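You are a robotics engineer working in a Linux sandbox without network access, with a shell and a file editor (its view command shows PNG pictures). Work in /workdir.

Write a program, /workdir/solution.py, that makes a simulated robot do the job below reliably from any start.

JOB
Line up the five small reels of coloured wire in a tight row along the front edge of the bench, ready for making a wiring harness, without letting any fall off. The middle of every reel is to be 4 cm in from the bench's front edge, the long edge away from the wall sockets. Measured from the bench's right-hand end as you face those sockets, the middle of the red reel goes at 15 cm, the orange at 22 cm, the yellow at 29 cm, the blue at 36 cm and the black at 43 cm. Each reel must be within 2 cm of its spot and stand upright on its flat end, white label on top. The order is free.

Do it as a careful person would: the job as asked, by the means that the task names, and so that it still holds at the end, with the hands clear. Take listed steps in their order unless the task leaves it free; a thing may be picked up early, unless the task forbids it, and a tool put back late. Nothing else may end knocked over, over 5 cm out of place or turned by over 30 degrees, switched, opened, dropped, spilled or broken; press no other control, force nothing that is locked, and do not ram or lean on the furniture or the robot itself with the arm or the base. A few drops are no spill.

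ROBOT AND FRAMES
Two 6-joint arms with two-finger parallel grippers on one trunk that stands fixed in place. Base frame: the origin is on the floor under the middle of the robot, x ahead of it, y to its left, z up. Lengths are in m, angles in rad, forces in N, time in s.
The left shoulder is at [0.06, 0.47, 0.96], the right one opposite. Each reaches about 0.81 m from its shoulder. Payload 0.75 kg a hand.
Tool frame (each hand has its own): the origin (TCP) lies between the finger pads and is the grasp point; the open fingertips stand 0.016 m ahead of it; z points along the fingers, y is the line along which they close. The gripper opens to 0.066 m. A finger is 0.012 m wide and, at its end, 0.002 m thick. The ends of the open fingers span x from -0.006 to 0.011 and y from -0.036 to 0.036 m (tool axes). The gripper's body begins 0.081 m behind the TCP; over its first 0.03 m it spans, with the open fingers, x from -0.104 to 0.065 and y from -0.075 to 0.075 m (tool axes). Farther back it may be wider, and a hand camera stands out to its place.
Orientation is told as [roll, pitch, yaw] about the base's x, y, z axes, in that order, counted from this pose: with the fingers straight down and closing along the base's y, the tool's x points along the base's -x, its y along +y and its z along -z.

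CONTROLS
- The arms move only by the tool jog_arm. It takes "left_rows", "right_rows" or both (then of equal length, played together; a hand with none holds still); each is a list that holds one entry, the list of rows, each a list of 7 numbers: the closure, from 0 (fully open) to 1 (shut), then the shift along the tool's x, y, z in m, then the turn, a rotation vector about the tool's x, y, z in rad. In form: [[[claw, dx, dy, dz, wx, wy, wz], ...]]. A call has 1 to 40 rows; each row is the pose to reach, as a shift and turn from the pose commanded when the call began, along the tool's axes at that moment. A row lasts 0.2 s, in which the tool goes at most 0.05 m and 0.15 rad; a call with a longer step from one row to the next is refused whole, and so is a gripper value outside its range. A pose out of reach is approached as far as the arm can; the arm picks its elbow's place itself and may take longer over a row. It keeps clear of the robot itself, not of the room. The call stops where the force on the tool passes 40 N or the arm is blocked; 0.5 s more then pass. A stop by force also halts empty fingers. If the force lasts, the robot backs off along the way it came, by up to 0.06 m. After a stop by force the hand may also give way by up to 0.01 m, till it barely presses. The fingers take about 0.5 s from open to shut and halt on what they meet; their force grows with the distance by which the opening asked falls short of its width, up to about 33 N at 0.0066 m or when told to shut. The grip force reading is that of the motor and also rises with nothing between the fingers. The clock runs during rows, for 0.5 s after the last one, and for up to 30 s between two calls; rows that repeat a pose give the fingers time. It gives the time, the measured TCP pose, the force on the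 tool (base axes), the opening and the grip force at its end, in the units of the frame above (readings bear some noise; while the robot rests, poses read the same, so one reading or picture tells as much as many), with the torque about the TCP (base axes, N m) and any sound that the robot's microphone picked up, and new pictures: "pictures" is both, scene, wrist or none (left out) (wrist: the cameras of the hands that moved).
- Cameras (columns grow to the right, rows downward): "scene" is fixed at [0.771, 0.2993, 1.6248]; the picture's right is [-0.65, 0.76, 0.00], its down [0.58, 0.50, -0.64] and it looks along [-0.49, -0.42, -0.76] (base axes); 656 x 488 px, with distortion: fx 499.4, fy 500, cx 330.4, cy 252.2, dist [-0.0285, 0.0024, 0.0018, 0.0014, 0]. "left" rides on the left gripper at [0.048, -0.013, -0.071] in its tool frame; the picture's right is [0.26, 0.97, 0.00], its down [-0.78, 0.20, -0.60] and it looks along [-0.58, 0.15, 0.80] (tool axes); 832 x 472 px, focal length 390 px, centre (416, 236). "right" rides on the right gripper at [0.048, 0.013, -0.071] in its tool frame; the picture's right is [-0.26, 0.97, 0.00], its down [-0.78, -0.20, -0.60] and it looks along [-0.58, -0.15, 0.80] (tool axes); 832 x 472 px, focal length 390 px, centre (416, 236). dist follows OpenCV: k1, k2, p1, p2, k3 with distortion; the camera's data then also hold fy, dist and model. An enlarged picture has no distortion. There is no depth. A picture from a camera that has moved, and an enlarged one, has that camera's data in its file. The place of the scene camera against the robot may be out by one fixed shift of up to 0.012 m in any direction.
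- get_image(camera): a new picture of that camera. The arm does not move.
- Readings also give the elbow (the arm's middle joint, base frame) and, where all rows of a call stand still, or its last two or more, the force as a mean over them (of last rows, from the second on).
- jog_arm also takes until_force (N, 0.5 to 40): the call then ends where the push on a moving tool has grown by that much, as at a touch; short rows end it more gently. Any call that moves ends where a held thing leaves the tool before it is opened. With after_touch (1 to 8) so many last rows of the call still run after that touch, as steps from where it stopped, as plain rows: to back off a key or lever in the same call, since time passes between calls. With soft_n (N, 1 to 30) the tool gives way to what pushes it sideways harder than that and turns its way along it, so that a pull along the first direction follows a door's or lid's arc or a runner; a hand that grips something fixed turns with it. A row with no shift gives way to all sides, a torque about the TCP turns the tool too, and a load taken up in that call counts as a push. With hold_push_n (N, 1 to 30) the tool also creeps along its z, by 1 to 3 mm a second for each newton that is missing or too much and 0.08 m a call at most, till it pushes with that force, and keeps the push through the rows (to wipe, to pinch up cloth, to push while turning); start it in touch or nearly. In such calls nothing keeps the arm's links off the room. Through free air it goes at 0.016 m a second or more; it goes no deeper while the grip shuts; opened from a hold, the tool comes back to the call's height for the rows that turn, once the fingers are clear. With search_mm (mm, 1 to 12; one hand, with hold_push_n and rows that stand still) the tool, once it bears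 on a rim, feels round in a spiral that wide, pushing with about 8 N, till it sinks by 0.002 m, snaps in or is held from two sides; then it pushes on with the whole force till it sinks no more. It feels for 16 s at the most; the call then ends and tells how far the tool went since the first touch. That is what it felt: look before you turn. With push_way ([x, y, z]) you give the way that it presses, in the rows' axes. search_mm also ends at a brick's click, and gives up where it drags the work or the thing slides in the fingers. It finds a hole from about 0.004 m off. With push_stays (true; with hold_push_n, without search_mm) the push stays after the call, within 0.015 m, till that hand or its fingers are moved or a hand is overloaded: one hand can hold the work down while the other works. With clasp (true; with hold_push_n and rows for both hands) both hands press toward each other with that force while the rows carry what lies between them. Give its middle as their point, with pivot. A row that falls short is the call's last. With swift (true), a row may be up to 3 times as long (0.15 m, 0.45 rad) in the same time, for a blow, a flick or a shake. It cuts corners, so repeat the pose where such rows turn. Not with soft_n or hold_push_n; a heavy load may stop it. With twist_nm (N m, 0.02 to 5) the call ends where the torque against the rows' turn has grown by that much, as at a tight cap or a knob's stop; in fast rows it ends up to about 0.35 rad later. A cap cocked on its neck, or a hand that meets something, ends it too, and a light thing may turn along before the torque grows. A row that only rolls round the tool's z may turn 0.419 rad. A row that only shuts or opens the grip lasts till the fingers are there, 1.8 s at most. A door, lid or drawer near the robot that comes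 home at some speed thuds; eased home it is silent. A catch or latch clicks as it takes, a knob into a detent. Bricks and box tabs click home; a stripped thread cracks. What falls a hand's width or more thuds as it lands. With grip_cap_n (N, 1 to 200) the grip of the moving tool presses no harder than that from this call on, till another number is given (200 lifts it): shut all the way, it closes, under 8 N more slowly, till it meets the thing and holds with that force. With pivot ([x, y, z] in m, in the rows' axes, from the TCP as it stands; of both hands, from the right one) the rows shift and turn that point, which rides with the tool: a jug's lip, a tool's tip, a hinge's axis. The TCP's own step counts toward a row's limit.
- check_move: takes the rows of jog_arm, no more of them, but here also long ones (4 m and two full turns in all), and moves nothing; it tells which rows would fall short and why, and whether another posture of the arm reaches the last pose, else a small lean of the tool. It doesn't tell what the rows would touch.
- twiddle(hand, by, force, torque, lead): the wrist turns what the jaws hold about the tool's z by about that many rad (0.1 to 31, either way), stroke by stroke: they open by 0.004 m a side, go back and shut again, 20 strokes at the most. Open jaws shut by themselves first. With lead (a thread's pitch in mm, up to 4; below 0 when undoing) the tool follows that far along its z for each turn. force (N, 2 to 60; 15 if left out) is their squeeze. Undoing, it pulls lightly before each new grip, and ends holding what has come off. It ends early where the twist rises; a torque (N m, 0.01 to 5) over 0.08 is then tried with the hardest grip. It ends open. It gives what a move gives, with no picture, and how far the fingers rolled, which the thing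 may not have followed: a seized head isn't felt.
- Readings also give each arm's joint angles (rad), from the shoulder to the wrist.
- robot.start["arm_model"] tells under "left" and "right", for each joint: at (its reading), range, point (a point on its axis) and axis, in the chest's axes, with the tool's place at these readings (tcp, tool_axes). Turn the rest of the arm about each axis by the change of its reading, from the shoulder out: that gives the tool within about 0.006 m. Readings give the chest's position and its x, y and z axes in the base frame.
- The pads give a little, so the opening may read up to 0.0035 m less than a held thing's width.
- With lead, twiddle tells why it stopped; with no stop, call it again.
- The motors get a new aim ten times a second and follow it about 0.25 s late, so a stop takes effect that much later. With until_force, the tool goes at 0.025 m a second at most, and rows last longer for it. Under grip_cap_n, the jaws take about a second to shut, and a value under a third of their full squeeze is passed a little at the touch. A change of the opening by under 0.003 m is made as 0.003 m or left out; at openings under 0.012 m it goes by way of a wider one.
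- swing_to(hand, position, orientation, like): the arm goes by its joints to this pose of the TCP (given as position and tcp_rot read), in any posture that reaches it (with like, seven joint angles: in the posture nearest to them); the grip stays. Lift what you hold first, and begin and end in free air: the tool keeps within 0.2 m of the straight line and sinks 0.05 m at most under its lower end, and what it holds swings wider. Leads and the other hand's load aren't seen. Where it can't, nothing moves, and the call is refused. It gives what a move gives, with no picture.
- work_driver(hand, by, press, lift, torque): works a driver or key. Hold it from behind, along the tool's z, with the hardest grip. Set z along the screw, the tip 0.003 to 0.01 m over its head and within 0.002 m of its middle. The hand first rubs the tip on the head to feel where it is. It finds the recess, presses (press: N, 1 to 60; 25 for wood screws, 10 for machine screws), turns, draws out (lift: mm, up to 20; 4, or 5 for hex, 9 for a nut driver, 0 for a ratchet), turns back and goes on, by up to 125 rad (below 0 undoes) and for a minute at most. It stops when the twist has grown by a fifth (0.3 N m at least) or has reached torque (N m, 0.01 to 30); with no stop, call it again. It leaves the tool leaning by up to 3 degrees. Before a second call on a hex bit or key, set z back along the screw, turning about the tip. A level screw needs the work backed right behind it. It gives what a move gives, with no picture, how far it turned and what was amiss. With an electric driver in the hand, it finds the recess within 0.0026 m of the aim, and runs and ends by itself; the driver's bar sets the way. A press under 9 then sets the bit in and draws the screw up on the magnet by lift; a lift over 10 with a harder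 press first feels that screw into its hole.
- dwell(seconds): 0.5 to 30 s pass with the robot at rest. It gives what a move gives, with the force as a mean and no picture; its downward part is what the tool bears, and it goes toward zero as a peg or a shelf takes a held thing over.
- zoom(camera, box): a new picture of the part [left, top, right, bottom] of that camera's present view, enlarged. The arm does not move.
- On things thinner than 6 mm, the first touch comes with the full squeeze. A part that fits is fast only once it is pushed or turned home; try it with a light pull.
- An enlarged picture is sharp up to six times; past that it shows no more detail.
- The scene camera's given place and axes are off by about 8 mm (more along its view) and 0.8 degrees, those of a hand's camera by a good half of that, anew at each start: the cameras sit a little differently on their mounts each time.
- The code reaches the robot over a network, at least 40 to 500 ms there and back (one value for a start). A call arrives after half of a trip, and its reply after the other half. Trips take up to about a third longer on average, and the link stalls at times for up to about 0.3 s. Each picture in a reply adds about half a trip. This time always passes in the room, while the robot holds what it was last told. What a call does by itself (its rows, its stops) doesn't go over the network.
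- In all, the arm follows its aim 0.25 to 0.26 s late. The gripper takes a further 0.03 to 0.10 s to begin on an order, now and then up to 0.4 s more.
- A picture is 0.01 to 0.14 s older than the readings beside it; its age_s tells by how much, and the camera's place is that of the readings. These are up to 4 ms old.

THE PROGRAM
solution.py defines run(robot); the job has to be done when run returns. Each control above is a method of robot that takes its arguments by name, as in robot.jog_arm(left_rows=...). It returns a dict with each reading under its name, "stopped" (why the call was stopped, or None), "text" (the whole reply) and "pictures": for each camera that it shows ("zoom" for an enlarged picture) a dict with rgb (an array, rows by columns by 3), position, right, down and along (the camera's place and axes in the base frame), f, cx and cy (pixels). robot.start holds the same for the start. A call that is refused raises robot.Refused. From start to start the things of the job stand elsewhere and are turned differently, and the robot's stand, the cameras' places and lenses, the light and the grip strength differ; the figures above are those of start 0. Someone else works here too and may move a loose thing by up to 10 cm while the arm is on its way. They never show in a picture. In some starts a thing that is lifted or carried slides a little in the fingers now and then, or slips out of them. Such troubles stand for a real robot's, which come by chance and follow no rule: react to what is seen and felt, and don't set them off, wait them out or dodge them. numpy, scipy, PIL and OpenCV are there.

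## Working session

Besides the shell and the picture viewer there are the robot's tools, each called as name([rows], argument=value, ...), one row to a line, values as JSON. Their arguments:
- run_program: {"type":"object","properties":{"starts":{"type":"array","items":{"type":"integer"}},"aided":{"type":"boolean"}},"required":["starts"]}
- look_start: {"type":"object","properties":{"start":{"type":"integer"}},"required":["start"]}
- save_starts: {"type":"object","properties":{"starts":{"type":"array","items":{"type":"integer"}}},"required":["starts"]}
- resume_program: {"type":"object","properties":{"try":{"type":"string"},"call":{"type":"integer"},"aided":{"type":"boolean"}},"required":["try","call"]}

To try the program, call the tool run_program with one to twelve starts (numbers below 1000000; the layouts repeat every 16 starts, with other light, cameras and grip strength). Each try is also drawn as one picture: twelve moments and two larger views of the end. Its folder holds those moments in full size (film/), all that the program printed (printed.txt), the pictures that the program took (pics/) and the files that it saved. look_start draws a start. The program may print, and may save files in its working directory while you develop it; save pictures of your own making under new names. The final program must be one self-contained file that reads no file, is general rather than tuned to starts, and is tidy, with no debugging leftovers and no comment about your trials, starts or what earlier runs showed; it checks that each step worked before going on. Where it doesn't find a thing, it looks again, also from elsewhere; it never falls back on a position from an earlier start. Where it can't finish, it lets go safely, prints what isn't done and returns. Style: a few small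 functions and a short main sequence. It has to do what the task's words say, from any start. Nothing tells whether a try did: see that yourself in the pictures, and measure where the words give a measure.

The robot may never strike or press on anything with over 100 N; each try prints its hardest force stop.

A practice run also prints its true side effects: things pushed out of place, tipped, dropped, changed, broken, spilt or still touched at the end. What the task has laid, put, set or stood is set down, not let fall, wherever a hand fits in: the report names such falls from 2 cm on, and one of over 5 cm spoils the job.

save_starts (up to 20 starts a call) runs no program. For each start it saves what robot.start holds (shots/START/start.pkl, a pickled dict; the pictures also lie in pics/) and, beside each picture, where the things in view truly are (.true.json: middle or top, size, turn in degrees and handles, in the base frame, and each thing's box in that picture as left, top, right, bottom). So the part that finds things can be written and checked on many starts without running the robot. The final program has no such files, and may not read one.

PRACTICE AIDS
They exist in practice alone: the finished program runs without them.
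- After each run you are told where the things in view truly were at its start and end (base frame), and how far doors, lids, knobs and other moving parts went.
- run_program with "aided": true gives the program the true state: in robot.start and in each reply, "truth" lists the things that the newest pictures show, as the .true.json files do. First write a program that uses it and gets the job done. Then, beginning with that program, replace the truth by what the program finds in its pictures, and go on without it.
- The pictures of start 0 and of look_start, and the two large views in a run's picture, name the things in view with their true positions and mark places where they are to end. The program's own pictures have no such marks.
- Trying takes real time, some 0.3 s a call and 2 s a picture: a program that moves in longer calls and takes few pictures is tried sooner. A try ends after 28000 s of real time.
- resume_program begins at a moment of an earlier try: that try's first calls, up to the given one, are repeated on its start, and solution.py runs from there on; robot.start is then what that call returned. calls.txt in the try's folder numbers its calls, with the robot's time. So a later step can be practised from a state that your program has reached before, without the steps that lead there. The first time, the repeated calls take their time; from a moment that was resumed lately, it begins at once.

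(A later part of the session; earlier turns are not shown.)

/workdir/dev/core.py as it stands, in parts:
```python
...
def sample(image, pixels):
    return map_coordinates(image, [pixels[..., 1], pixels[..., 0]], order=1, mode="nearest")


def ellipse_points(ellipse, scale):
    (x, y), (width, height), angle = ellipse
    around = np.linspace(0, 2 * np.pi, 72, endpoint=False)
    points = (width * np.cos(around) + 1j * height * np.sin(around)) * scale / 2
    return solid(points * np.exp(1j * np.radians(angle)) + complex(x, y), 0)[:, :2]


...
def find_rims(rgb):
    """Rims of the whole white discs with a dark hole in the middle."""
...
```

```bash
cd /workdir; wc -l dev/core.py; cat dev/core.py
```

```text
706 dev/core.py
"""Line up five wire reels along the front edge of the bench.

The right hand's camera maps the reels against the bench's corner. One reel at a time is then
taken under the eye of a hand camera, carried just above the bench and set down; after each the
bench is mapped again. Points on the bench are complex numbers: the real part is the distance in
from the front edge, the imaginary part the distance from the right-hand end.
"""
from collections import Counter, namedtuple

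import cv2
import numpy as np
from scipy.ndimage import map_coordinates
from scipy.optimize import least_squares
from scipy.sparse.csgraph import dijkstra
from scipy.spatial.transform import Rotation

SPOTS = {"red": 0.04 + 0.15j, "orange": 0.04 + 0.22j, "yellow": 0.04 + 0.29j,
         "blue": 0.04 + 0.36j, "black": 0.04 + 0.43j}
HUES = {"red": 356, "orange": 22, "yellow": 47, "blue": 215}
RADIUS, WIRE_RADIUS, HEIGHT = 0.028, 0.024, 0.030
MAT_INSET = 0.002            # bare wood between the mat and the bench's front edge
GRIP_DEPTH = 0.008           # of the TCP under the label
CARRY_LOW, CARRY_OVER = 0.015, 0.042
NEAT, GOOD_ENOUGH, ALLOWED = 0.008, 0.014, 0.020
MAX_MOVES = 24

OPEN, SHUT = 0.0, 1.0
UP = np.array([0.0, 0.0, 1.0])
FINGERS_DOWN = np.diag([-1.0, 1.0, -1.0])
UPPER_ARM, FOREARM, HAND = 0.306, 0.300, 0.200
# Outline of an open fingertip as the hand's camera sees it (tool frame), as three edges.
FINGER_EDGES = np.array([[[0.0125, 0.0455, -0.010], [0.0069, 0.0355, 0.016]],
                         [[0.0061, 0.0330, 0.016], [-0.0028, 0.0330, 0.016]],
                         [[-0.0028, 0.0330, 0.016], [-0.0079, 0.0330, -0.015]]])
# Where the overview is taken from: shifts of the hand from its usual place, tried in turn.
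LOOKS = [(0, 0, 0), (-0.05, -0.06, 0), (0.04, 0.05, -0.02), (-0.10, 0.05, 0), (0.05, -0.14, 0.03)]
LEANS = np.radians([10, 20, 25, 30, 35, 40, 45, 50, 55])

Move = namedtuple("Move", "cost colour arm start goal lean yaws")


class Trouble(Exception):
    """A step did not work; the hand lets go and the bench is looked at afresh."""


def turn(axes, angles):
    return Rotation.from_euler(axes, angles).as_matrix()


def attitude(yaw, lean):
    """Tool axes with the fingers leaning forward by lean, toward the heading yaw."""
    return turn("ZY", [yaw, -lean]) @ FINGERS_DOWN


def flat(point):
    return point[..., 0] + 1j * point[..., 1]


def solid(point, z):
    return np.stack(np.broadcast_arrays(np.real(point), np.imag(point), z), -1)


# ---------------------------------------------------------------- pictures

def sample(image, pixels):
    return map_coordinates(image, [pixels[..., 1], pixels[..., 0]], order=1, mode="nearest")


def ellipse_points(ellipse, scale):
    (x, y), (width, height), angle = ellipse
    around = np.linspace(0, 2 * np.pi, 72, endpoint=False)
    points = (width * np.cos(around) + 1j * height * np.sin(around)) * scale / 2
    return solid(points * np.exp(1j * np.radians(angle)) + complex(x, y), 0)[:, :2]


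def trace_rim(white, ellipse):
    """Sub-pixel points of a bright disc's rim near this ellipse."""
    rim = ellipse_points(ellipse, 1)
    outward = (np.roll(rim, -1, 0) - np.roll(rim, 1, 0))[:, ::-1] * [1, -1]
    outward /= np.linalg.norm(outward, axis=1, keepdims=True)
    across = sample(white, rim[:, None] + np.linspace(-3, 3, 25)[:, None] * outward[:, None])
    inside, outside = across[:, :3].mean(1), across[:, -3:].mean(1)
    clear = outside < 0.7 * inside
    share = (across[clear] - outside[clear, None]) / (inside - outside)[clear, None]
    return rim[clear] + (np.clip(share, 0, 1).mean(1, keepdims=True) - 0.5) * 6.25 * outward[clear]


def find_rims(rgb):
    """Rims of the whole white discs with a dark hole in the middle."""
    white = rgb.min(2).astype(np.float32)
    rims = []
    for level in (230, 200, 170, 145, 120, 100, 80, 65, 50):
        contours, tree = cv2.findContours((white > level).astype(np.uint8), cv2.RETR_CCOMP, cv2.CHAIN_APPROX_NONE)
        for contour, links in zip(contours, tree[0] if contours else []):
            if links[3] >= 0 or links[2] < 0 or len(contour) < 30:
                continue
            ellipse = cv2.fitEllipse(contour)
            middle, (short, long), _ = ellipse
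            if (not 0 < 0.15 * long < short or abs(cv2.contourArea(contour) / (np.pi * short * long / 4) - 1) > 0.03
                    or any(np.linalg.norm(rim.mean(0) - middle) < short / 2 for rim in rims)):
                continue
            rim = trace_rim(white, ellipse)
            if len(rim) >= 56 and np.abs(cv2.fitEllipse(rim.astype(np.float32))[1][0] - short) < 4:
                rims.append(rim)
    return rims


def circle_middle(points):
    terms = np.column_stack([2 * points.real, 2 * points.imag, np.ones(len(points))])
    return complex(*np.linalg.lstsq(terms, abs(points) ** 2, rcond=None)[0][:2])


def fit_labels(bundles):
    """From the rays to the rims of level labels: the turn that makes the rays' axes truly upright,
    the labels' depth under the camera and the mean misfit (rad)."""
    def misfit(guess):
        level, errors = Rotation.from_rotvec([*guess[:2], 0]).as_matrix(), []
        for rays in bundles:
            rays = rays @ level.T
            points = flat(rays) / -rays[:, 2] * guess[2]
            errors.append((abs(points - circle_middle(points)) - RADIUS) * -rays[:, 2] / guess[2])
        return np.concatenate([*errors, guess[:2] * 0.003])

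    points = flat(bundles[0]) / bundles[0][:, 2]
    depth = RADIUS / abs(points - circle_middle(points)).mean()
    fit = least_squares(misfit, [0, 0, depth], loss="soft_l1", f_scale=0.0006, x_scale=0.01, gtol=None)
    return Rotation.from_rotvec([*fit.x[:2], 0]).as_matrix(), fit.x[2], np.abs(fit.fun[:-2]).mean()


class View:
    """A picture, levelled about the point pivot by the labels in it, and their middles."""

    def __init__(self, picture, pivot, mount_shift=0):
        self.rgb = picture["rgb"]
        self.lens = np.array([[picture["f"], 0, picture["cx"] - 0.5],
                              [0, picture.get("fy", picture["f"]), picture["cy"] - 0.5], [0, 0, 1]])
        self.distortion = np.asarray(picture.get("dist", np.zeros(5)), float)
        self.axes = np.column_stack([picture["right"], picture["down"], picture["along"]])
        self.level, self.labels = np.eye(3), np.zeros((0, 3))
        rims, depths = [], []
        for rim in find_rims(self.rgb):
            if self.rays(rim)[:, 2].max() < -0.1:
                level, depth, misfit = fit_labels([self.rays(rim)])
                if misfit * picture["f"] < 0.3 and level[2, 2] > np.cos(0.25):
                    rims.append(rim)
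                    depths.append(depth)
        if rims:
            usual = np.sort(depths)[(len(depths) - 1) // 2]
            rims = [rim for rim, depth in zip(rims, depths) if abs(depth / usual - 1) < 0.06]
            self.level, depth, _ = fit_labels([self.rays(rim) for rim in rims])
        self.axes = self.level @ self.axes
        self.place = pivot + self.level @ (picture["position"] + mount_shift - pivot)
        if rims:
            top = self.place[2] - depth
            self.labels = solid(np.array([circle_middle(self.on_plane(rim, top)) for rim in rims]), top)

    def rays(self, pixels):
        plain = cv2.undistortPoints(np.float64(pixels).reshape(-1, 1, 2), self.lens, self.distortion)[:, 0]
        rays = np.column_stack([plain, np.ones(len(plain))]) @ self.axes.T
        return rays / np.linalg.norm(rays, axis=1, keepdims=True)

    def on_plane(self, pixels, z):
        rays = self.rays(pixels)
        return flat(self.place + rays * ((z - self.place[2]) / rays[:, 2:]))

    def colours_at(self, points):
        """The colours of those points that lie within the picture."""
        pixels = cv2.projectPoints((points - self.place) @ self.axes, np.zeros(3), np.zeros(3),
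                                   self.lens, self.distortion)[0][:, 0].round().astype(int)
        pixels = pixels[((pixels >= 0) & (pixels < self.rgb.shape[1::-1])).all(1)]
        return self.rgb[pixels[:, 1], pixels[:, 0]].astype(float)

    def wire_tint(self, label):
        """The wire's colour as a share of the label's white, or None where too little of it shows."""
        toward = np.angle(flat(self.place - label)) + np.linspace(-0.8, 0.8, 15)[:, None]
        wire = solid(flat(label) + WIRE_RADIUS * np.exp(1j * toward), label[2] - np.linspace(0.008, 0.024, 9))
        wire = wire.reshape(-1, 3)
        over = flat(wire + (self.place - wire) * ((label[2] - wire[:, 2:]) / (self.place[2] - wire[:, 2:])))
        wire = wire[abs(over[:, None] - flat(self.labels)).min(1) > RADIUS + 0.003]
        seen = self.colours_at(wire) if len(wire) else []
        if len(seen) < 20:
            return None
        paper = self.colours_at(solid(flat(label) + 0.02 * np.exp(1j * np.arange(40)), label[2]))
        return np.median(seen, 0) / np.median(paper, 0)

    def wire_colour(self, label):
        tint = self.wire_tint(label)
        if tint is None:
            return None
        hue, saturation, _ = cv2.cvtColor(np.float32([[tint]]), cv2.COLOR_RGB2HSV)[0, 0]
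        if saturation < 0.35 or np.ptp(tint) < 0.06:
            return "black"
        return min(HUES, key=lambda name: abs((hue - HUES[name] + 180) % 360 - 180))


def mat_outline(view):
    """Points of the outline of the wine-red mat round the reels, on the bench's plane."""
    def redness(rgb):
        return ((rgb[..., 0] + rgb[..., 2]) / 2 - rgb[..., 1]) / (rgb.sum(-1) + 30)

    top = view.labels[0, 2] - HEIGHT
    around = (flat(view.labels)[:, None] + 0.06 * np.exp(1j * np.arange(40))).ravel()
    usual = np.percentile(redness(view.colours_at(solid(around, top))), 70)
    mat = redness(cv2.GaussianBlur(np.float32(view.rgb), (0, 0), 1)) > 0.45 * usual
    contours, _ = cv2.findContours(np.uint8(mat), cv2.RETR_EXTERNAL, cv2.CHAIN_APPROX_NONE)
    pixels = np.vstack([np.zeros((0, 2))] + [c[:, 0] for c in contours if cv2.contourArea(c) > 1500])
    pixels = pixels[((pixels > 2) & (pixels < np.subtract(mat.shape[::-1], 3))).all(1)]
    return view.on_plane(pixels, top) if len(pixels) else np.zeros(0, complex)


def on_line(values, below):
    """Marks the thickest cluster among the values under a bound."""
    ranked = np.sort(values[values < below])
    if not len(ranked):
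        return np.zeros(len(values), bool)
    low = ranked[np.argmax(np.searchsorted(ranked, ranked + 0.004) - np.arange(len(ranked)))]
    return (values >= low) & (values <= low + 0.004)


def find_corner(view):
    """The bench's right front corner and the direction inward from its front edge, or None."""
    outline, reels = mat_outline(view), flat(view.labels)
    outline = outline[abs(outline - reels.mean()) < 0.7]

    def front_of(inward):
        return on_line((outline / inward).real, (reels / inward).real.min() - 0.01)

    inward = max(np.exp(1j * np.radians(np.arange(-25, 25, 0.25))), key=lambda way: front_of(way).sum())
    front = outline[front_of(inward)] / inward
    if len(front) < 120:
        return None
    inward *= np.exp(-1j * np.polyfit(front.imag, front.real, 1)[0])
    front, outline = outline[front_of(inward)] / inward, outline / inward
    side = outline[abs(outline.real - front.real.mean() - 0.08) < 0.075]
    side = side[on_line(side.imag, (reels / inward).imag.min() - 0.01)]
    if len(side) < 40 or abs(front.imag - side.imag.mean()).min() > 0.02:
        return None
    return complex(front.real.mean() - MAT_INSET, side.imag.mean()) * inward, inward


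def find_mount_shift(shots):
    """How far a hand's camera sits from its stated place (tool axes), from the outline of the
    open fingers in shots of (picture, TCP, tool axes)."""
    edges = np.concatenate([FINGER_EDGES, FINGER_EDGES[:, ::-1] * [1, -1, 1]])
    way = np.repeat(edges[:, 1] - edges[:, 0], 12, 0)
    points = np.repeat(edges[:, 0], 12, 0) + way * np.tile(np.linspace(0.1, 0.9, 12), 6)[:, None]

    def contrast(shot, shifts, width):
        picture, tcp, tool = shot
        axes = np.column_stack([picture["right"], picture["down"], picture["along"]])

        def pixels(places):
            seen = (tcp + places @ tool.T - picture["position"]) @ axes
            return seen[..., :2] / seen[..., 2:] * picture["f"] + [picture["cx"] - 0.5, picture["cy"] - 0.5]

        across = (pixels(points + 0.01 * way) - pixels(points))[:, ::-1] * [-1, 1]
        across *= width / np.linalg.norm(across, axis=1, keepdims=True)
        light = cv2.GaussianBlur(np.log(np.float32(picture["rgb"].max(2)) + 10), (0, 0), 1)
        outline = pixels(points - shifts[:, None])
        return np.clip(sample(light, outline + across) - sample(light, outline - across), -0.5, 0.5).mean(1)

    shift = np.zeros(3)
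    for count, step, width in ((12, 0.0012, 4), (4, 0.0004, 2), (3, 0.0001, 1.5)):
        shifts = shift + step * (np.indices([2 * count + 1] * 3).reshape(3, -1).T - count)
        scores = np.mean([contrast(shot, shifts, width) for shot in shots], 0)
        shift = shifts[scores.argmax()]
    return shift if scores.max() > 0.15 else None


# ---------------------------------------------------------------- arms

class Arm:
    """One arm. Its first three joints stick within a dead band, which moves take up beforehand."""

    def __init__(self, robot, hand):
        self.robot, self.hand, self.grip = robot, hand, OPEN
        self.shoulder = np.add(robot.start["chest position"], robot.start["arm_model"][hand]["point"][1])
        self.mount_shift = np.zeros(3)
        self.read(robot.start)
        self.command = self.tcp, self.tool

    def read(self, reply):
        self.tcp = np.array(reply[self.hand + "_position"])
        self.tool = turn("xyz", reply[self.hand + "_tcp_rot"]) @ FINGERS_DOWN
        self.width = reply[self.hand + "_grip_width"]
        if reply["stopped"]:
            self.command = self.aim(self.joints(self.tcp, self.tool), self.tool, np.zeros(3))
            raise Trouble(f"the {self.hand} arm was stopped: {reply['stopped']}")

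    def joints(self, tcp, tool):
        """Waist, shoulder and elbow angles for a pose."""
        wrist = tcp - HAND * tool[:, 2] - self.shoulder
        span = min(np.linalg.norm(wrist), UPPER_ARM + FOREARM - 0.005)
        rise = np.arccos((UPPER_ARM ** 2 + span ** 2 - FOREARM ** 2) / (2 * UPPER_ARM * span))
        bend = np.arccos((span ** 2 - UPPER_ARM ** 2 - FOREARM ** 2) / (2 * UPPER_ARM * FOREARM))
        return np.array([np.angle(flat(wrist)), -rise - np.arctan2(wrist[2], abs(flat(wrist))), bend])

    @staticmethod
    def dead_band(joints):
        """Middle and half width of the lead of the command over each joint at rest."""
        out = UPPER_ARM * np.cos(joints[1]) + FOREARM * np.cos(joints[1] + joints[2])
        return np.array([0, -0.0525 * out, -0.0065]), np.array([0.003, 0.0425 * out, 0.0095])

    def aim(self, joints, tool, pull):
        """The command for these joints, with each at pull (-1 to 1) within its dead band."""
< truncated lines 308-377 >
...oulder[1])
        tcp = self.shoulder + [0.20, 0.12 * inward, 0.10]
        if np.linalg.norm(tcp - self.tcp) > 0.03:
            self.swing(tcp, attitude(0.4 * inward, 0))

    def set_grip(self, grip):
        self.grip = grip
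        self.send([self.command] * 3)

    def relax(self):
        """Stop pressing, without moving."""
        self.send([self.aim(self.joints(self.tcp, self.tool), self.tool, np.zeros(3))])

    def holds_reel(self):
        return self.grip == SHUT and abs(self.width - 2 * RADIUS) < 0.007

    def shot(self):
        reply = self.robot.get_image(camera=self.hand)
        return reply["pictures"][self.hand], self.tcp, self.tool

    def look(self):
        picture, tcp, tool = self.shot()
        return View(picture, tcp, tool @ self.mount_shift)

    def calibrate(self):
        """Find where the camera sits against the fingers, over several backgrounds."""
        shots = [(self.robot.start["pictures"][self.hand], self.tcp, self.tool)]
        inward = -np.sign(self.shoulder[1])
        for yaw in (0.0, 0.4, -0.4):
            self.swing(self.shoulder + [0.25, 0.25 * inward, 0.08], attitude(yaw * inward, 0))
            shots.append(self.shot())
            shift = find_mount_shift(shots)
            if shift is not None:
                self.mount_shift = shift
                return self.park()
        raise Trouble(f"the {self.hand} camera does not show its fingers")


# ---------------------------------------------------------------- the bench

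class Bench:
    """Ties points on the bench to the places that the arms read there."""

    def __init__(self, middle):
        self.top = middle[2]
        self.rough_inward, self.level = 1 + 0j, np.eye(3)
        self.ties = {"look": ("right", 0.16 + 0.35j, flat(middle))}

    def tie(self, name, arm, point, place):
        self.ties[name] = arm.hand, point, place

    def inward(self):
        hands, points, places = map(np.array, zip(*self.ties.values()))
        total = 0.005 * self.rough_inward
        for hand in set(hands):
            own = hands == hand
            total += np.vdot(points[own] - points[own].mean(), places[own] - places[own].mean())
        return total / abs(total)

    def place(self, arm, point):
        hands, points, places = map(np.array, zip(*self.ties.values()))
        weights = np.where(hands == arm.hand, 1, 0.01) / (abs(points - point) ** 2 + 0.05 ** 2) ** 2
        return np.average(places + (point - points) * self.inward(), weights=weights)


def rough_middle(robot):
    """About where the reels stand, from the start's pictures; failing that, straight ahead."""
    for picture in (robot.start["pictures"][camera] for camera in ("scene", "right", "left")):
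        labels = View(picture, picture["position"]).labels
        if len(labels):
            return labels.mean(0)
    return np.add(robot.start["chest position"], [0.45, 0, -0.15])


def map_view(view, arm, bench):
    """The reels that a view shows, as points on the bench, if it shows the corner too."""
    found = find_corner(view) if len(view.labels) else None
    if found is None:
        return {}
    corner, inward = found
    bench.rough_inward, bench.level, bench.top = inward, view.level, view.labels[0, 2]
    bench.tie("look", arm, (flat(arm.tcp) - corner) / inward, flat(arm.tcp))
    colours = [view.wire_colour(label) for label in view.labels]
    return {colour: (flat(label) - corner) / inward for colour, label in zip(colours, view.labels)
            if colour and colours.count(colour) == 1}


def survey(arms, bench):
    """Map the reels from above, with the fingers shut and open and from several places."""
    arms["left"].park()
    arm, reels = arms["right"], {}
    for shift in LOOKS:
        tcp = solid(bench.place(arm, -0.10 + 0.19j), bench.top + 0.335) + shift
        try:
            arm.swing(tcp, bench.level.T @ turn("ZYZ", [np.angle(bench.inward()), -0.19, 0.26]) @ FINGERS_DOWN)
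        except Trouble as trouble:
            print(trouble)
            continue
        for grip in (SHUT, OPEN):
            arm.set_grip(grip)
            if len(reels) < len(SPOTS):
                reels = {**map_view(arm.look(), arm, bench), **reels}
        if len(reels) == len(SPOTS):
            break
    return reels


# ---------------------------------------------------------------- planning

def grips(arm, bench, point, others):
    """For each lean, the cost of the best grip on a reel at this point, and that grip's yaw."""
    out = bench.place(arm, point) - flat(arm.shoulder)
    swivel, lean = np.radians(np.arange(-70, 71, 10)), LEANS[:, None]
    heading = out / abs(out) * np.exp(1j * swivel)
    span = np.hypot(abs(out - HAND * np.sin(lean) * heading), bench.top + HAND * np.cos(lean) - arm.shoulder[2])
    cost = 2 * lean + 12 * np.maximum(lean - 0.55, 0) + swivel ** 2 * (0.3 + 6 * lean ** 2)
    cost = np.where(span < 0.582, cost + (np.maximum(span - 0.54, 0) / 0.015) ** 2, np.inf)
    body = np.where(lean > 0.65, 0.05, -1)
    for offset, radius in ((0.037j - 0.005, 0.012), (-0.037j - 0.005, 0.012), (0.03j - 0.11, body), (-0.03j - 0.11, body)):
        part = point + offset * heading / bench.inward()
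        for other in others:
            cost = cost + (np.maximum(0.02 - (abs(part - other) - RADIUS - radius), 0) / 0.008) ** 2
    return cost.min(1), np.angle(heading)[cost.argmin(1)]


def best_move(arms, bench, colour, start, goal, others):
    """The hand, lean and yaws that suit both ends of a move best."""
    moves = []
    for arm in arms.values():
        (pick_cost, pick_yaw), (put_cost, put_yaw) = (grips(arm, bench, point, others) for point in (start, goal))
        k = np.argmin(pick_cost + put_cost)
        moves.append(Move(pick_cost[k] + put_cost[k], colour, arm, start, goal, LEANS[k], (pick_yaw[k], put_yaw[k])))
    return min(moves, key=lambda move: move.cost)


def room_at(point, others):
    return min((abs(point - other) for other in others), default=1) - 2 * RADIUS


def plan(arms, bench, reels, wanted):
    """The easiest next move: to a reel's spot, or to a free place on the way to it, from which the
    other arm can go on or which clears another reel's spot."""
    moves = []
    for colour in wanted:
        start, spot = reels[colour], SPOTS[colour]
        others = [point for name, point in reels.items() if name != colour]
        nudges = [spot + 1j * nudge for nudge in (0, 0.003, -0.003, 0.006, -0.006)]
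        goal = next((point for point in nudges if room_at(point, others) > 0.008), None)
        if goal is not None:
            moves.append(best_move(arms, bench, colour, start, goal, others))
        blocks = room_at(start, [point for name, point in SPOTS.items() if name != colour]) < 0.014
        for stop in (depth + 1j * along for depth in (0.125, 0.15) for along in np.arange(0.15, 0.5, 0.025)):
            if (goal is not None or blocks) and room_at(stop, others) > 0.03 and abs(stop - start) > 0.03:
                first = best_move(arms, bench, colour, start, stop, others)
                second = best_move(arms, bench, colour, stop, spot, others if goal is not None else [])
                moves.append(first._replace(cost=first.cost + second.cost + (2 if goal is not None else 20)))
    return min((move for move in moves if np.isfinite(move.cost)), key=lambda move: move.cost, default=None)


def route(start, goal, others):
    """Corners of a way that keeps well off the other reels and the edge, and the height to carry at."""
    grid = np.arange(0.06, 0.21, 0.0125)[:, None] + 1j * np.arange(0.08, 0.62, 0.0125)
    nodes = np.concatenate([[start, goal], grid.ravel()])
    legs = nodes - nodes[:, None]
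    room = np.ones(legs.shape)
    for other in others:
        share = np.clip(((other - nodes[:, None]) * legs.conj()).real / (abs(legs) ** 2 + 1e-12), 0, 1)
        room = np.minimum(room, abs(nodes[:, None] + share * legs - other) - 2 * RADIUS)
    tightest = min(0.012, room[0, 0] - 0.001, room[1, 1] - 0.001)
    ends = np.minimum(np.diag(room), np.diag(room)[:, None])
    cost = 0.02 + abs(legs) * (1 + np.maximum(0.03 - room, 0) / 0.004) + 30 * np.maximum(np.minimum(ends, 0.03) - room, 0)
    total, before = dijkstra(np.where(room > tightest, cost, 0), indices=1, return_predecessors=True)
    if not np.isfinite(total[0]):
        return [start, goal], CARRY_OVER
    corners = [0]
    while corners[-1] != 1:
        corners.append(before[corners[-1]])
    return list(nodes[corners]), CARRY_LOW


# ---------------------------------------------------------------- moving a reel

def sight(arm, colour, expected, within):
    """The middle of the label near where it is expected, and the levelling turn of that view."""
    view = arm.look()
    for label in view.labels:
        if np.linalg.norm(label - expected) < within and view.wire_colour(label) in (colour, None):
            return label, view.level
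    raise Trouble(f"the {colour} reel is not where it was")


def pick(move, bench):
    """Close in on the reel along the fingers, correcting by sight, and grip it."""
    arm, upright = move.arm, attitude(move.yaws[0], move.lean)
    label = solid(bench.place(arm, move.start), bench.top)
    arm.swing(label - 0.11 * upright[:, 2] + 0.02 * UP, upright)
    label, level = sight(arm, move.colour, label, 0.035)
    bench.tie(len(bench.ties), arm, move.start, flat(label))
    for _ in range(5):
        arm.settle(label - GRIP_DEPTH * UP - 0.046 * upright[:, 2], level.T @ upright, 0.0015)
        label, level = sight(arm, move.colour, label, 0.015)
        off = (label - GRIP_DEPTH * UP - arm.tcp) @ level @ arm.tool
        if abs(off[1]) < 0.0015 and abs(off[0]) < 0.005:
            break
    else:
        raise Trouble(f"the hand does not come to rest over the {move.colour} reel")
    bench.tie(len(bench.ties) - 1, arm, move.start, flat(label))
    arm.move(label - GRIP_DEPTH * UP, level.T @ upright, step=0.008)
    arm.settle(label - GRIP_DEPTH * UP, level.T @ upright, 0.003)
    if np.linalg.norm(label - GRIP_DEPTH * UP - arm.tcp) > 0.007:
        raise Trouble(f"the fingers do not get down beside the {move.colour} reel")
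    arm.set_grip(SHUT)
    if not arm.holds_reel():
        raise Trouble(f"the fingers closed to {arm.width:.3f} m, not on the {move.colour} reel")
    return level


def held_offset(arm):
    """From the TCP to the middle of the held reel's label, seen from above; zero where it does not show."""
    if not arm.holds_reel():
        raise Trouble("the reel slipped out of the fingers")
    offsets = [label - arm.tcp for label in arm.look().labels]
    return next((flat(offset) for offset in offsets if np.linalg.norm(offset) < 0.025), 0)


def carry(move, bench, level, others):
    """Lift the reel a little and bring it over its goal; gives the height of the lift."""
    arm = move.arm
    corners, lift = route(move.start, move.goal, others)
    height = arm.tcp[2] + lift
    arm.settle(solid(flat(arm.tcp), height), level.T @ attitude(move.yaws[0], move.lean), 0.003)
    held_offset(arm)
    corners = np.array([flat(arm.tcp)] + [bench.place(arm, corner) for corner in corners[1:]])
    gone = np.concatenate([[0], np.cumsum(abs(np.diff(corners)))])
    count = 2 + int(gone[-1] / 0.012 + abs(move.yaws[1] - move.yaws[0]) / 0.2)
    shares = np.linspace(0, 1, count + 1)[1:]
    path = [(solid(np.interp(share * gone[-1], gone, corners), height),
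             level.T @ attitude(np.interp(share, [0.1, 0.7], move.yaws), move.lean)) for share in shares]
    arm.follow(path)
    offset = held_offset(arm)
    arm.settle(solid(corners[-1] - offset, height), path[-1][1], 0.002)
    if not arm.holds_reel():
        raise Trouble("the reel slipped out of the fingers")
    return lift, offset


def set_down(arm, drop):
    """Lower the held reel till the bench stops it, and stop pressing."""
    aim, tool = arm.tcp - (drop + 0.006) * UP, arm.tool
    for _ in range(8):
        arm.move(aim, tool, step=0.005)
        if arm.tcp[2] - aim[2] > 0.004:
            return arm.relax()
        aim = solid(flat(aim), arm.tcp[2] - 0.007)
    raise Trouble("the reel does not meet the bench")


def withdraw(arm):
    """Open the fingers and draw them back along their length, then upward."""
    arm.set_grip(OPEN)
    tool = arm.tool
    arm.move(arm.tcp - 0.035 * tool[:, 2] + 0.01 * UP, tool, step=0.008)
    arm.move(arm.tcp - 0.04 * tool[:, 2] + 0.04 * UP, tool, step=0.025)


def recover(arm, bench):
    """Set down whatever is still held and get the hand clear."""
    for _ in range(3):
        try:
            if arm.holds_reel():
                set_down(arm, max(arm.tcp[2] - bench.top + GRIP_DEPTH, 0))
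            if arm.tcp[2] < bench.top + 0.06:
                withdraw(arm)
            return
        except Trouble as trouble:
            print(trouble)


def move_reel(arms, bench, reels, move):
    """Do one move; gives the place at which the arm read the reel when it let go, or None."""
    others = [point for colour, point in reels.items() if colour != move.colour]
    try:
        for arm in arms.values():
            if arm is not move.arm:
                arm.park()
        level = pick(move, bench)
        lift, offset = carry(move, bench, level, others)
        set_down(move.arm, lift)
        place = flat(move.arm.tcp) + offset
        withdraw(move.arm)
        return place
    except Trouble as trouble:
        print(trouble)
        recover(move.arm, bench)
        return None


def line_up(arms, bench):
    """Map, move one reel, and again, till all are on their spots; gives the last map."""
    reels, placings = survey(arms, bench), Counter()
    for _ in range(MAX_MOVES):
        wanted = [colour for colour, point in reels.items()
                  if abs(point - SPOTS[colour]) > (NEAT if placings[colour] < 2 else GOOD_ENOUGH)]
        move = plan(arms, bench, reels, wanted)
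        if move is None:
            break
        place = move_reel(arms, bench, reels, move)
        reels = survey(arms, bench)
        if place is not None and abs(reels.get(move.colour, np.inf) - move.goal) < ALLOWED:
            bench.tie(len(bench.ties), move.arm, reels[move.colour], place)
            placings[move.colour] += abs(move.goal - SPOTS[move.colour]) < NEAT
    return reels


def report(reels):
    for colour, spot in SPOTS.items():
        if colour not in reels:
            print(f"NOT DONE: the {colour} reel was not seen standing on the bench")
        else:
            off = abs(reels[colour] - spot)
            print(f"{'done' if off < ALLOWED else 'NOT DONE'}: the {colour} reel is {off * 1000:.0f} mm from its spot")


def run(robot):
    arms = {hand: Arm(robot, hand) for hand in ("left", "right")}
    try:
        for arm in arms.values():
            arm.calibrate()
        report(line_up(arms, Bench(rough_middle(robot))))
        arms["right"].park()
    except Trouble as trouble:
        print(f"NOT DONE: the row is not finished, since {trouble}")
```

```bash
cd /workdir; cat dev/ev8.py; ls dev runs | head -80; cat solution.py
```

```text
import pickle,numpy as np,time
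from core import *
np.set_printoptions(precision=1,suppress=True,linewidth=200)
names=['yellow','red','black','orange','blue']
for s in [0,5,7,10,11,13,14]:
    st,L=pickle.load(open(f'../runs/007_start{s}/log.pkl','rb'))
    b=[t for t in st['truth'] if 'bench' in t['name']][0]['centre'];corner=complex(b[0]-.423,b[1]-.9)
    T=sorted([complex(*t['centre'][:2])-corner for t in st['truth'] if 'reel' in t['name']],key=lambda c:c.imag);T=dict(zip(names,T))
    for h in ('left','right'):
        def shot(r): return r['pictures'][h],np.array(r[h+'_position']),turn('xyz',r[h+'_tcp_rot'])@FINGERS_DOWN
        t0=time.time();sh=find_mount_shift([shot(st),shot(L[0][1])]);t1=time.time()
        for tag,r in L:
            p,tcp,tool=shot(r);t2=time.time();v=View(p,tcp,tool@sh)
            if not len(v.labels): continue
            c=find_corner(v);t3=time.time()
            out=f'{s} {h} {tag} sh{sh*1000} top{v.labels[0,2]:.4f} n{len(v.labels)} t{t3-t2:.2f}'
            if c: out+=f' yaw{np.degrees(np.angle(c[1])):.1f}'
            for l in v.labels:
                col=v.wire_colour(l); out+=f' {col}'
                if c and col: e=((flat(l)-c[0])/c[1]-T[col])*1000; out+=f'({e.real:.1f},{e.imag:.1f})'
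            print(out)
dev:
D.pkl
core.py
ev1.py
ev2.py
ev3.py
ev4.py
ev5.py
ev6.py
ev7.py
ev8.py
vis.py

runs:
002_start10
005_start1
006_start1
006_start2
007_start0
007_start10
007_start11
007_start13
007_start14
007_start5
007_start7
import numpy as np, pickle
from scipy.spatial.transform import Rotation as Rot
def run(robot):
    LOG=[]
    for k,(x,y,z,yaw,lean) in enumerate([(.17,.2,1.15,.5,.15),(.22,.17,1.18,.35,.15)]):
        for h,s in (('left',1),('right',-1)):
            r=robot.swing_to(hand=h,position=[x,s*y,z],orientation=[0,-lean,-s*yaw-(.25 if h=='left' else -.0)])
        if k==0:
            LOG.append(('open',robot.jog_arm(left_rows=[[[0]*7]],right_rows=[[[0]*7]],pictures='wrist')))
        LOG.append((k,robot.jog_arm(left_rows=[[[1]+[0]*6]],right_rows=[[[1]+[0]*6]],pictures='wrist')))
    print(LOG[-1][1]['text'])
    pickle.dump((robot.start,LOG),open('log.pkl','wb'))
```

```bash
cd /workdir; sed -n 300,385p dev/core.py
```

```text
        """Middle and half width of the lead of the command over each joint at rest."""
        out = UPPER_ARM * np.cos(joints[1]) + FOREARM * np.cos(joints[1] + joints[2])
        return np.array([0, -0.0525 * out, -0.0065]), np.array([0.003, 0.0425 * out, 0.0095])

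    def aim(self, joints, tool, pull):
        """The command for these joints, with each at pull (-1 to 1) within its dead band."""
        middle, half = self.dead_band(joints)
        lead = middle + half * pull
        waist, shoulder, elbow = joints + lead
        wrist = turn("ZY", [waist, shoulder]) @ ([UPPER_ARM, 0, 0] + turn("y", elbow) @ [FOREARM, 0, 0])
        tool = turn("ZYZ", [waist, lead[1] + lead[2], -joints[0]]) @ tool
        return self.shoulder + wrist + HAND * tool[:, 2], tool

    def send(self, commands):
        """Play commanded poses, in rows short enough for the arm."""
        poses = [self.command]
        for tcp, tool in commands:
            last_tcp, last_tool = poses[-1]
            twist = Rotation.from_matrix(last_tool.T @ tool).as_rotvec()
            count = 1 + int(max(np.linalg.norm(tcp - last_tcp) / 0.03, np.linalg.norm(twist) / 0.12))
            poses += [(last_tcp + (tcp - last_tcp) * k / count,
                       last_tool @ Rotation.from_rotvec(twist * k / count).as_matrix()) for k in range(1, count + 1)]
        for first in range(1, len(poses), 40):
            base_tcp, base_tool = self.command
            rows = [[self.grip, *((tcp - base_tcp) @ base_tool).tolist(),
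                     *Rotation.from_matrix(base_tool.T @ tool).as_rotvec().tolist()]
                    for tcp, tool in poses[first:first + 40]]
            reply = self.robot.jog_arm(**{self.hand + "_rows": [rows]})
            self.command = poses[first + len(rows) - 1]
            self.read(reply)

    def follow(self, path):
        """Lead the TCP through closely spaced poses."""
        joints, aimed = self.joints(self.tcp, self.tool), self.joints(*self.command)
        middle, half = self.dead_band(joints)
        pull = np.clip((aimed - joints - middle) / half, -1.4, 1.4)
        sag = aimed - joints
        tool = turn("ZYZ", [joints[0], -sag[1] - sag[2], -aimed[0]]) @ self.command[1]
        wrist_error = tool.T @ self.tool
        commands = []
        for tcp, next_tool in path:
            next_joints = self.joints(tcp, next_tool @ wrist_error)
            step = next_joints - joints
            next_pull = np.where(step > 0.001, np.maximum(pull, 0.9), np.where(step < -0.001, np.minimum(pull, -0.9), pull))
            if (next_pull != pull).any():
                commands.append(self.aim(joints, tool, next_pull))
            joints, tool, pull = next_joints, next_tool, next_pull
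            commands.append(self.aim(joints, tool, pull))
        self.send(commands + commands[-1:])

    def move(self, tcp, tool, step=0.015):
        """Go straight to a pose."""
        count = 1 + int(np.linalg.norm(tcp - self.tcp) / step)
        twist = Rotation.from_matrix(tool.T @ self.tool).as_rotvec()
        self.follow([(tcp + (self.tcp - tcp) * left, tool @ Rotation.from_rotvec(twist * left).as_matrix())
                     for left in np.linspace(1, 0, count + 1)[1:]])

    def settle(self, tcp, tool, within):
        for _ in range(4):
            if np.linalg.norm(tcp - self.tcp) < within:
                return
            self.move(tcp, tool)

    def swing(self, tcp, tool):
        """Go to a pose through free air."""
        try:
            reply = self.robot.swing_to(hand=self.hand, position=tcp.tolist(),
                                        orientation=Rotation.from_matrix(tool @ FINGERS_DOWN).as_euler("xyz").tolist(),
                                        like=self.robot.start[self.hand + "_joint angles"])
        except self.robot.Refused as refusal:
            raise Trouble(f"the {self.hand} arm cannot get there: {refusal}") from refusal
        self.command = tcp, tool
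        self.read(reply)

    def park(self):
        inward = -np.sign(self.shoulder[1])
        tcp = self.shoulder + [0.20, 0.12 * inward, 0.10]
        if np.linalg.norm(tcp - self.tcp) > 0.03:
            self.swing(tcp, attitude(0.4 * inward, 0))

    def set_grip(self, grip):
        self.grip = grip
        self.send([self.command] * 3)

    def relax(self):
        """Stop pressing, without moving."""
```

```bash
cd /workdir/dev; python ev8.py; ls ../runs/007_start0 ../runs/007_start0/pics
```

```text
0 left open sh[-2.1 -1.8  3.2] top0.8328 n4 t0.06 orange yellow red black
0 left 0 sh[-2.1 -1.8  3.2] top0.8338 n1 t0.05 blue
0 left 1 sh[-2.1 -1.8  3.2] top0.8348 n1 t0.05 yaw3.6 blue(-4.7,-6.4)
0 right open sh[-0.4 -1.8  5.3] top0.8313 n4 t0.06 yaw0.3 yellow(-6.0,-2.7) orange(-7.4,-10.4) black(-7.4,-7.4) red(-6.9,-4.5)
0 right 1 sh[-0.4 -1.8  5.3] top0.8348 n2 t0.05 yaw0.3 orange(-6.6,-9.4) blue(-5.9,-12.2)
5 left open sh[-3.5  0.  -3.4] top0.8317 n4 t0.05 yellow red black orange
5 left 0 sh[-3.5  0.  -3.4] top0.8311 n1 t0.04 blue
5 left 1 sh[-3.5  0.  -3.4] top0.8338 n1 t0.04 blue
5 right open sh[-0.9 -4.1  3.5] top0.8333 n4 t0.06 yaw1.8 orange(-7.9,-13.0) black(-8.3,-9.7) red(-7.2,-5.9) yellow(-7.4,-3.9)
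5 right 1 sh[-0.9 -4.1  3.5] top0.8298 n1 t0.05 yaw1.4 blue(-5.5,-9.8)
7 left open sh[-2.5  3.4  4.4] top0.8317 n5 t0.07 red orange yellow black blue
7 left 1 sh[-2.5  3.4  4.4] top0.8354 n1 t0.05 yaw-6.5 blue(-5.3,-12.3)
7 right open sh[ 2.3  3.6 -1.3] top0.8357 n3 t0.07 yaw2.1 red(-6.4,-4.5) yellow(-6.4,-2.8) black(-7.0,-7.8)
7 right 0 sh[ 2.3  3.6 -1.3] top0.8299 n1 t0.06 yaw2.4 blue(-5.5,-8.2)
7 right 1 sh[ 2.3  3.6 -1.3] top0.8364 n4 t0.07 yaw2.4 orange(-5.6,-9.5) yellow(-5.9,-3.0) black(-5.9,-7.4) blue(-5.1,-11.8)
10 left open sh[-1.1  1.6 11.1] top0.8341 n4 t0.07 yellow red black orange
10 left 0 sh[-1.1  1.6 11.1] top0.8330 n1 t0.05 blue
10 left 1 sh[-1.1  1.6 11.1] top0.8342 n1 t0.05 yaw0.3 blue(-4.6,-7.5)
10 right open sh[-5.2 -1.1 -1.4] top0.8309 n4 t0.08 yaw-1.7 orange(-3.3,-4.2) black(-3.4,-3.2) red(-3.2,-2.0) yellow(-3.1,-1.5)
11 left open sh[-0.7  1.4 -2.1] top0.8314 n5 t0.07 yellow red black orange blue
11 left 0 sh[-0.7  1.4 -2.1] top0.8309 n1 t0.05 blue
11 left 1 sh[-0.7  1.4 -2.1] top0.8327 n1 t0.05 yaw1.8 blue(-4.6,-7.8)
11 right open sh[ 3.2 -1.6  2.5] top0.8345 n3 t0.07 yaw1.1 orange(-5.5,-7.9) black(-5.7,-6.0) red(-5.3,-3.7)
11 right 0 sh[ 3.2 -1.6  2.5] top0.8066 n1 t0.04 black
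11 right 1 sh[ 3.2 -1.6  2.5] top0.8370 n2 t0.05 yaw0.5 yellow(-4.7,-2.9) blue(-5.1,-10.7)
13 left open sh[ 3.   2.2 -7.1] top0.8337 n5 t0.06 yellow red black orange blue
13 left 0 sh[ 3.   2.2 -7.1] top0.8346 n2 t0.04 orange blue
13 left 1 sh[ 3.   2.2 -7.1] top0.8353 n2 t0.04 yaw2.2 orange(-5.0,-9.9) blue(-4.4,-11.9)
13 right open sh[ 0.6  0.1 -2.7] top0.8358 n3 t0.07 yaw-0.3 yellow(-5.4,-3.0) black(-6.4,-8.2) red(-5.9,-5.7)
13 right 0 sh[ 0.6  0.1 -2.7] top0.7985 n1 t0.06 yaw0.4 blue(-0.9,16.4)
13 right 1 sh[ 0.6  0.1 -2.7] top0.8325 n3 t0.07 yaw-0.2 orange(-5.0,-7.5) black(-4.9,-5.2) blue(-4.9,-10.2)
14 left open sh[-6.1 -3.9  7.8] top0.8327 n5 t0.07 yellow red black orange blue
14 left 0 sh[-6.1 -3.9  7.8] top0.8346 n1 t0.05 yaw-2.3 blue(-4.8,-12.1)
14 left 1 sh[-6.1 -3.9  7.8] top0.8343 n2 t0.05 yaw-2.1 red(-6.2,-8.5) blue(-4.2,-15.7)
14 right open sh[1.  1.6 1.3] top0.8330 n3 t0.06 red black yellow
14 right 0 sh[1.  1.6 1.3] top0.8362 n3 t0.07 orange yellow blue
14 right 1 sh[1.  1.6 1.3] top0.8345 n5 t0.07 orange yellow black red blue
../runs/007_start0:
calls.txt
film
film.png
log.pkl
pics
printed.txt
solution.py

../runs/007_start0/pics:
000_left.json
000_left.png
000_right.json
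000_right.png
000_scene.json
000_scene.png
003_left.json
003_left.png
003_right.json
003_right.png
005_left.json
005_left.png
005_right.json
005_right.png
008_left.json
008_left.png
008_right.json
008_right.png
```

```bash
cd /workdir/dev; cat > ev9.py <<'E'
import pickle,numpy as np,time
import core
from core import *
np.set_printoptions(precision=0,suppress=True,linewidth=220)
tiles=[]
for s in [0,5,7,10,11,13,14]:
    st,L=pickle.load(open(f'../runs/007_start{s}/log.pkl','rb'))
    p=L[0][1]['pictures']['right']; rims=find_rims(p['rgb'])
    rim=max(rims,key=lambda r:np.ptp(r[:,0]))
    e=cv2.fitEllipse(rim.astype(np.float32)); r=ellipse_points(e,1)
    outward = (np.roll(r, -1, 0) - np.roll(r, 1, 0))[:, ::-1] * [1, -1]
    outward /= np.linalg.norm(outward, axis=1, keepdims=True)
    w=p['rgb'].min(2).astype(np.float32)
    a=sample(w, r[:, None] + np.linspace(-4, 4, 17)[:, None] * outward[:, None])
    print(s,np.round(e[1],1))
    for q in range(4): print('   ',outward[q*18:q*18+18].mean(0).round(1)*10,a[q*18:q*18+18].mean(0))
    x,y=map(int,e[0]); t=p['rgb'][y-45:y+55,x-50:x+50]
    tiles.append(cv2.resize(t,(400,400),interpolation=cv2.INTER_NEAREST))
tiles.append(tiles[0]*0)
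cv2.imwrite('/tmp/t.png',np.vstack([np.hstack(tiles[:4]),np.hstack(tiles[4:])])[...,::-1])
E
python ev9.py
```

```text
0 [29. 43.]
    [-6.  7.] [206. 207. 208. 210. 210. 206. 194. 173. 143. 112.  83.  64.  54.  51.  50.  50.  51.]
    [-5. -8.] [209. 209. 209. 210. 210. 207. 195. 174. 142. 107.  75.  51.  39.  34.  33.  34.  35.]
    [ 6. -7.] [199. 202. 205. 208. 209. 205. 192. 168. 136. 102.  74.  55.  47.  42.  41.  41.  41.]
    [5. 8.] [199. 201. 204. 207. 209. 204. 191. 167. 136. 104.  77.  62.  55.  54.  54.  54.  54.]
5 [29. 42.]
    [-6.  7.] [254. 254. 254. 254. 254. 251. 241. 210. 169. 132. 104.  89.  85.  85.  85.  85.  84.]
    [-5. -7.] [254. 254. 254. 254. 255. 251. 239. 204. 157. 113.  80.  64.  60.  60.  61.  62.  63.]
    [ 6. -7.] [250. 251. 253. 253. 253. 250. 236. 201. 155. 112.  80.  63.  56.  55.  55.  57.  60.]
    [5. 7.] [249. 251. 252. 253. 254. 252. 239. 207. 167. 129. 101.  89.  85.  84.  84.  85.  85.]
7 [31. 45.]
    [-7.  6.] [224. 225. 226. 228. 226. 219. 203. 176. 142. 106.  73.  55.  47.  45.  45.  45.  45.]
    [-4. -8.] [218. 221. 225. 228. 228. 220. 202. 171. 134.  97.  68.  51.  42.  39.  38.  37.  37.]
    [ 7. -6.] [217. 220. 223. 226. 227. 221. 205. 175. 138.  99.  69.  52.  44.  41.  41.  40.  40.]
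    [4. 8.] [223. 224. 226. 227. 226. 220. 204. 177. 143. 106.  74.  55.  47.  45.  45.  45.  46.]
10 [28. 41.]
    [-6.  7.] [210. 214. 212. 212. 215. 222. 234. 220. 141.  59.  41.  51.  56.  57.  56.  55.  55.]
    [-5. -8.] [198. 197. 202. 208. 214. 224. 234. 212. 114.  24.  18.  28.  30.  29.  29.  30.  33.]
    [ 6. -7.] [190. 196. 203. 206. 211. 223. 230. 204. 121.  45.  28.  43.  47.  44.  42.  42.  42.]
    [5. 8.] [213. 216. 213. 213. 215. 223. 234. 212. 133.  61.  46.  54.  60.  61.  61.  61.  62.]
11 [28. 41.]
    [-6.  7.] [196. 195. 195. 196. 199. 204. 203. 174. 116.  70.  49.  44.  46.  48.  48.  48.  49.]
    [-5. -7.] [198. 198. 198. 200. 204. 210. 203. 169. 105.  51.  25.  20.  23.  26.  28.  30.  31.]
    [ 6. -7.] [190. 191. 193. 198. 206. 212. 206. 175. 115.  65.  44.  42.  44.  46.  47.  49.  49.]
    [5. 7.] [191. 190. 192. 197. 203. 210. 208. 176. 117.  71.  51.  48.  51.  53.  53.  53.  53.]
13 [33. 45.]
    [-6.  7.] [235. 235. 235. 235. 237. 240. 234. 196. 138.  88.  58.  50.  51.  53.  53.  53.  53.]
    [-5. -7.] [222. 225. 230. 234. 237. 239. 231. 184. 122.  74.  45.  35.  34.  34.  35.  36.  38.]
    [ 6. -7.] [223. 226. 230. 234. 237. 238. 228. 193. 134.  84.  58.  48.  46.  45.  45.  45.  46.]
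    [5. 7.] [232. 232. 233. 235. 237. 239. 227. 192. 140.  92.  62.  55.  55.  56.  57.  57.  57.]
14 [36. 48.]
    [-7.  5.] [198. 199. 200. 201. 202. 196. 183. 157. 123.  89.  62.  49.  45.  44.  44.  45.  45.]
    [-4. -8.] [189. 192. 195. 198. 199. 194. 179. 152. 116.  82.  55.  40.  35.  33.  32.  32.  33.]
    [ 7. -5.] [194. 195. 197. 200. 201. 195. 181. 152. 115.  80.  55.  41.  36.  35.  35.  35.  36.]
    [4. 8.] [200. 200. 201. 203. 203. 198. 185. 159. 125.  92.  66.  54.  51.  50.  50.  50.  50.]
```

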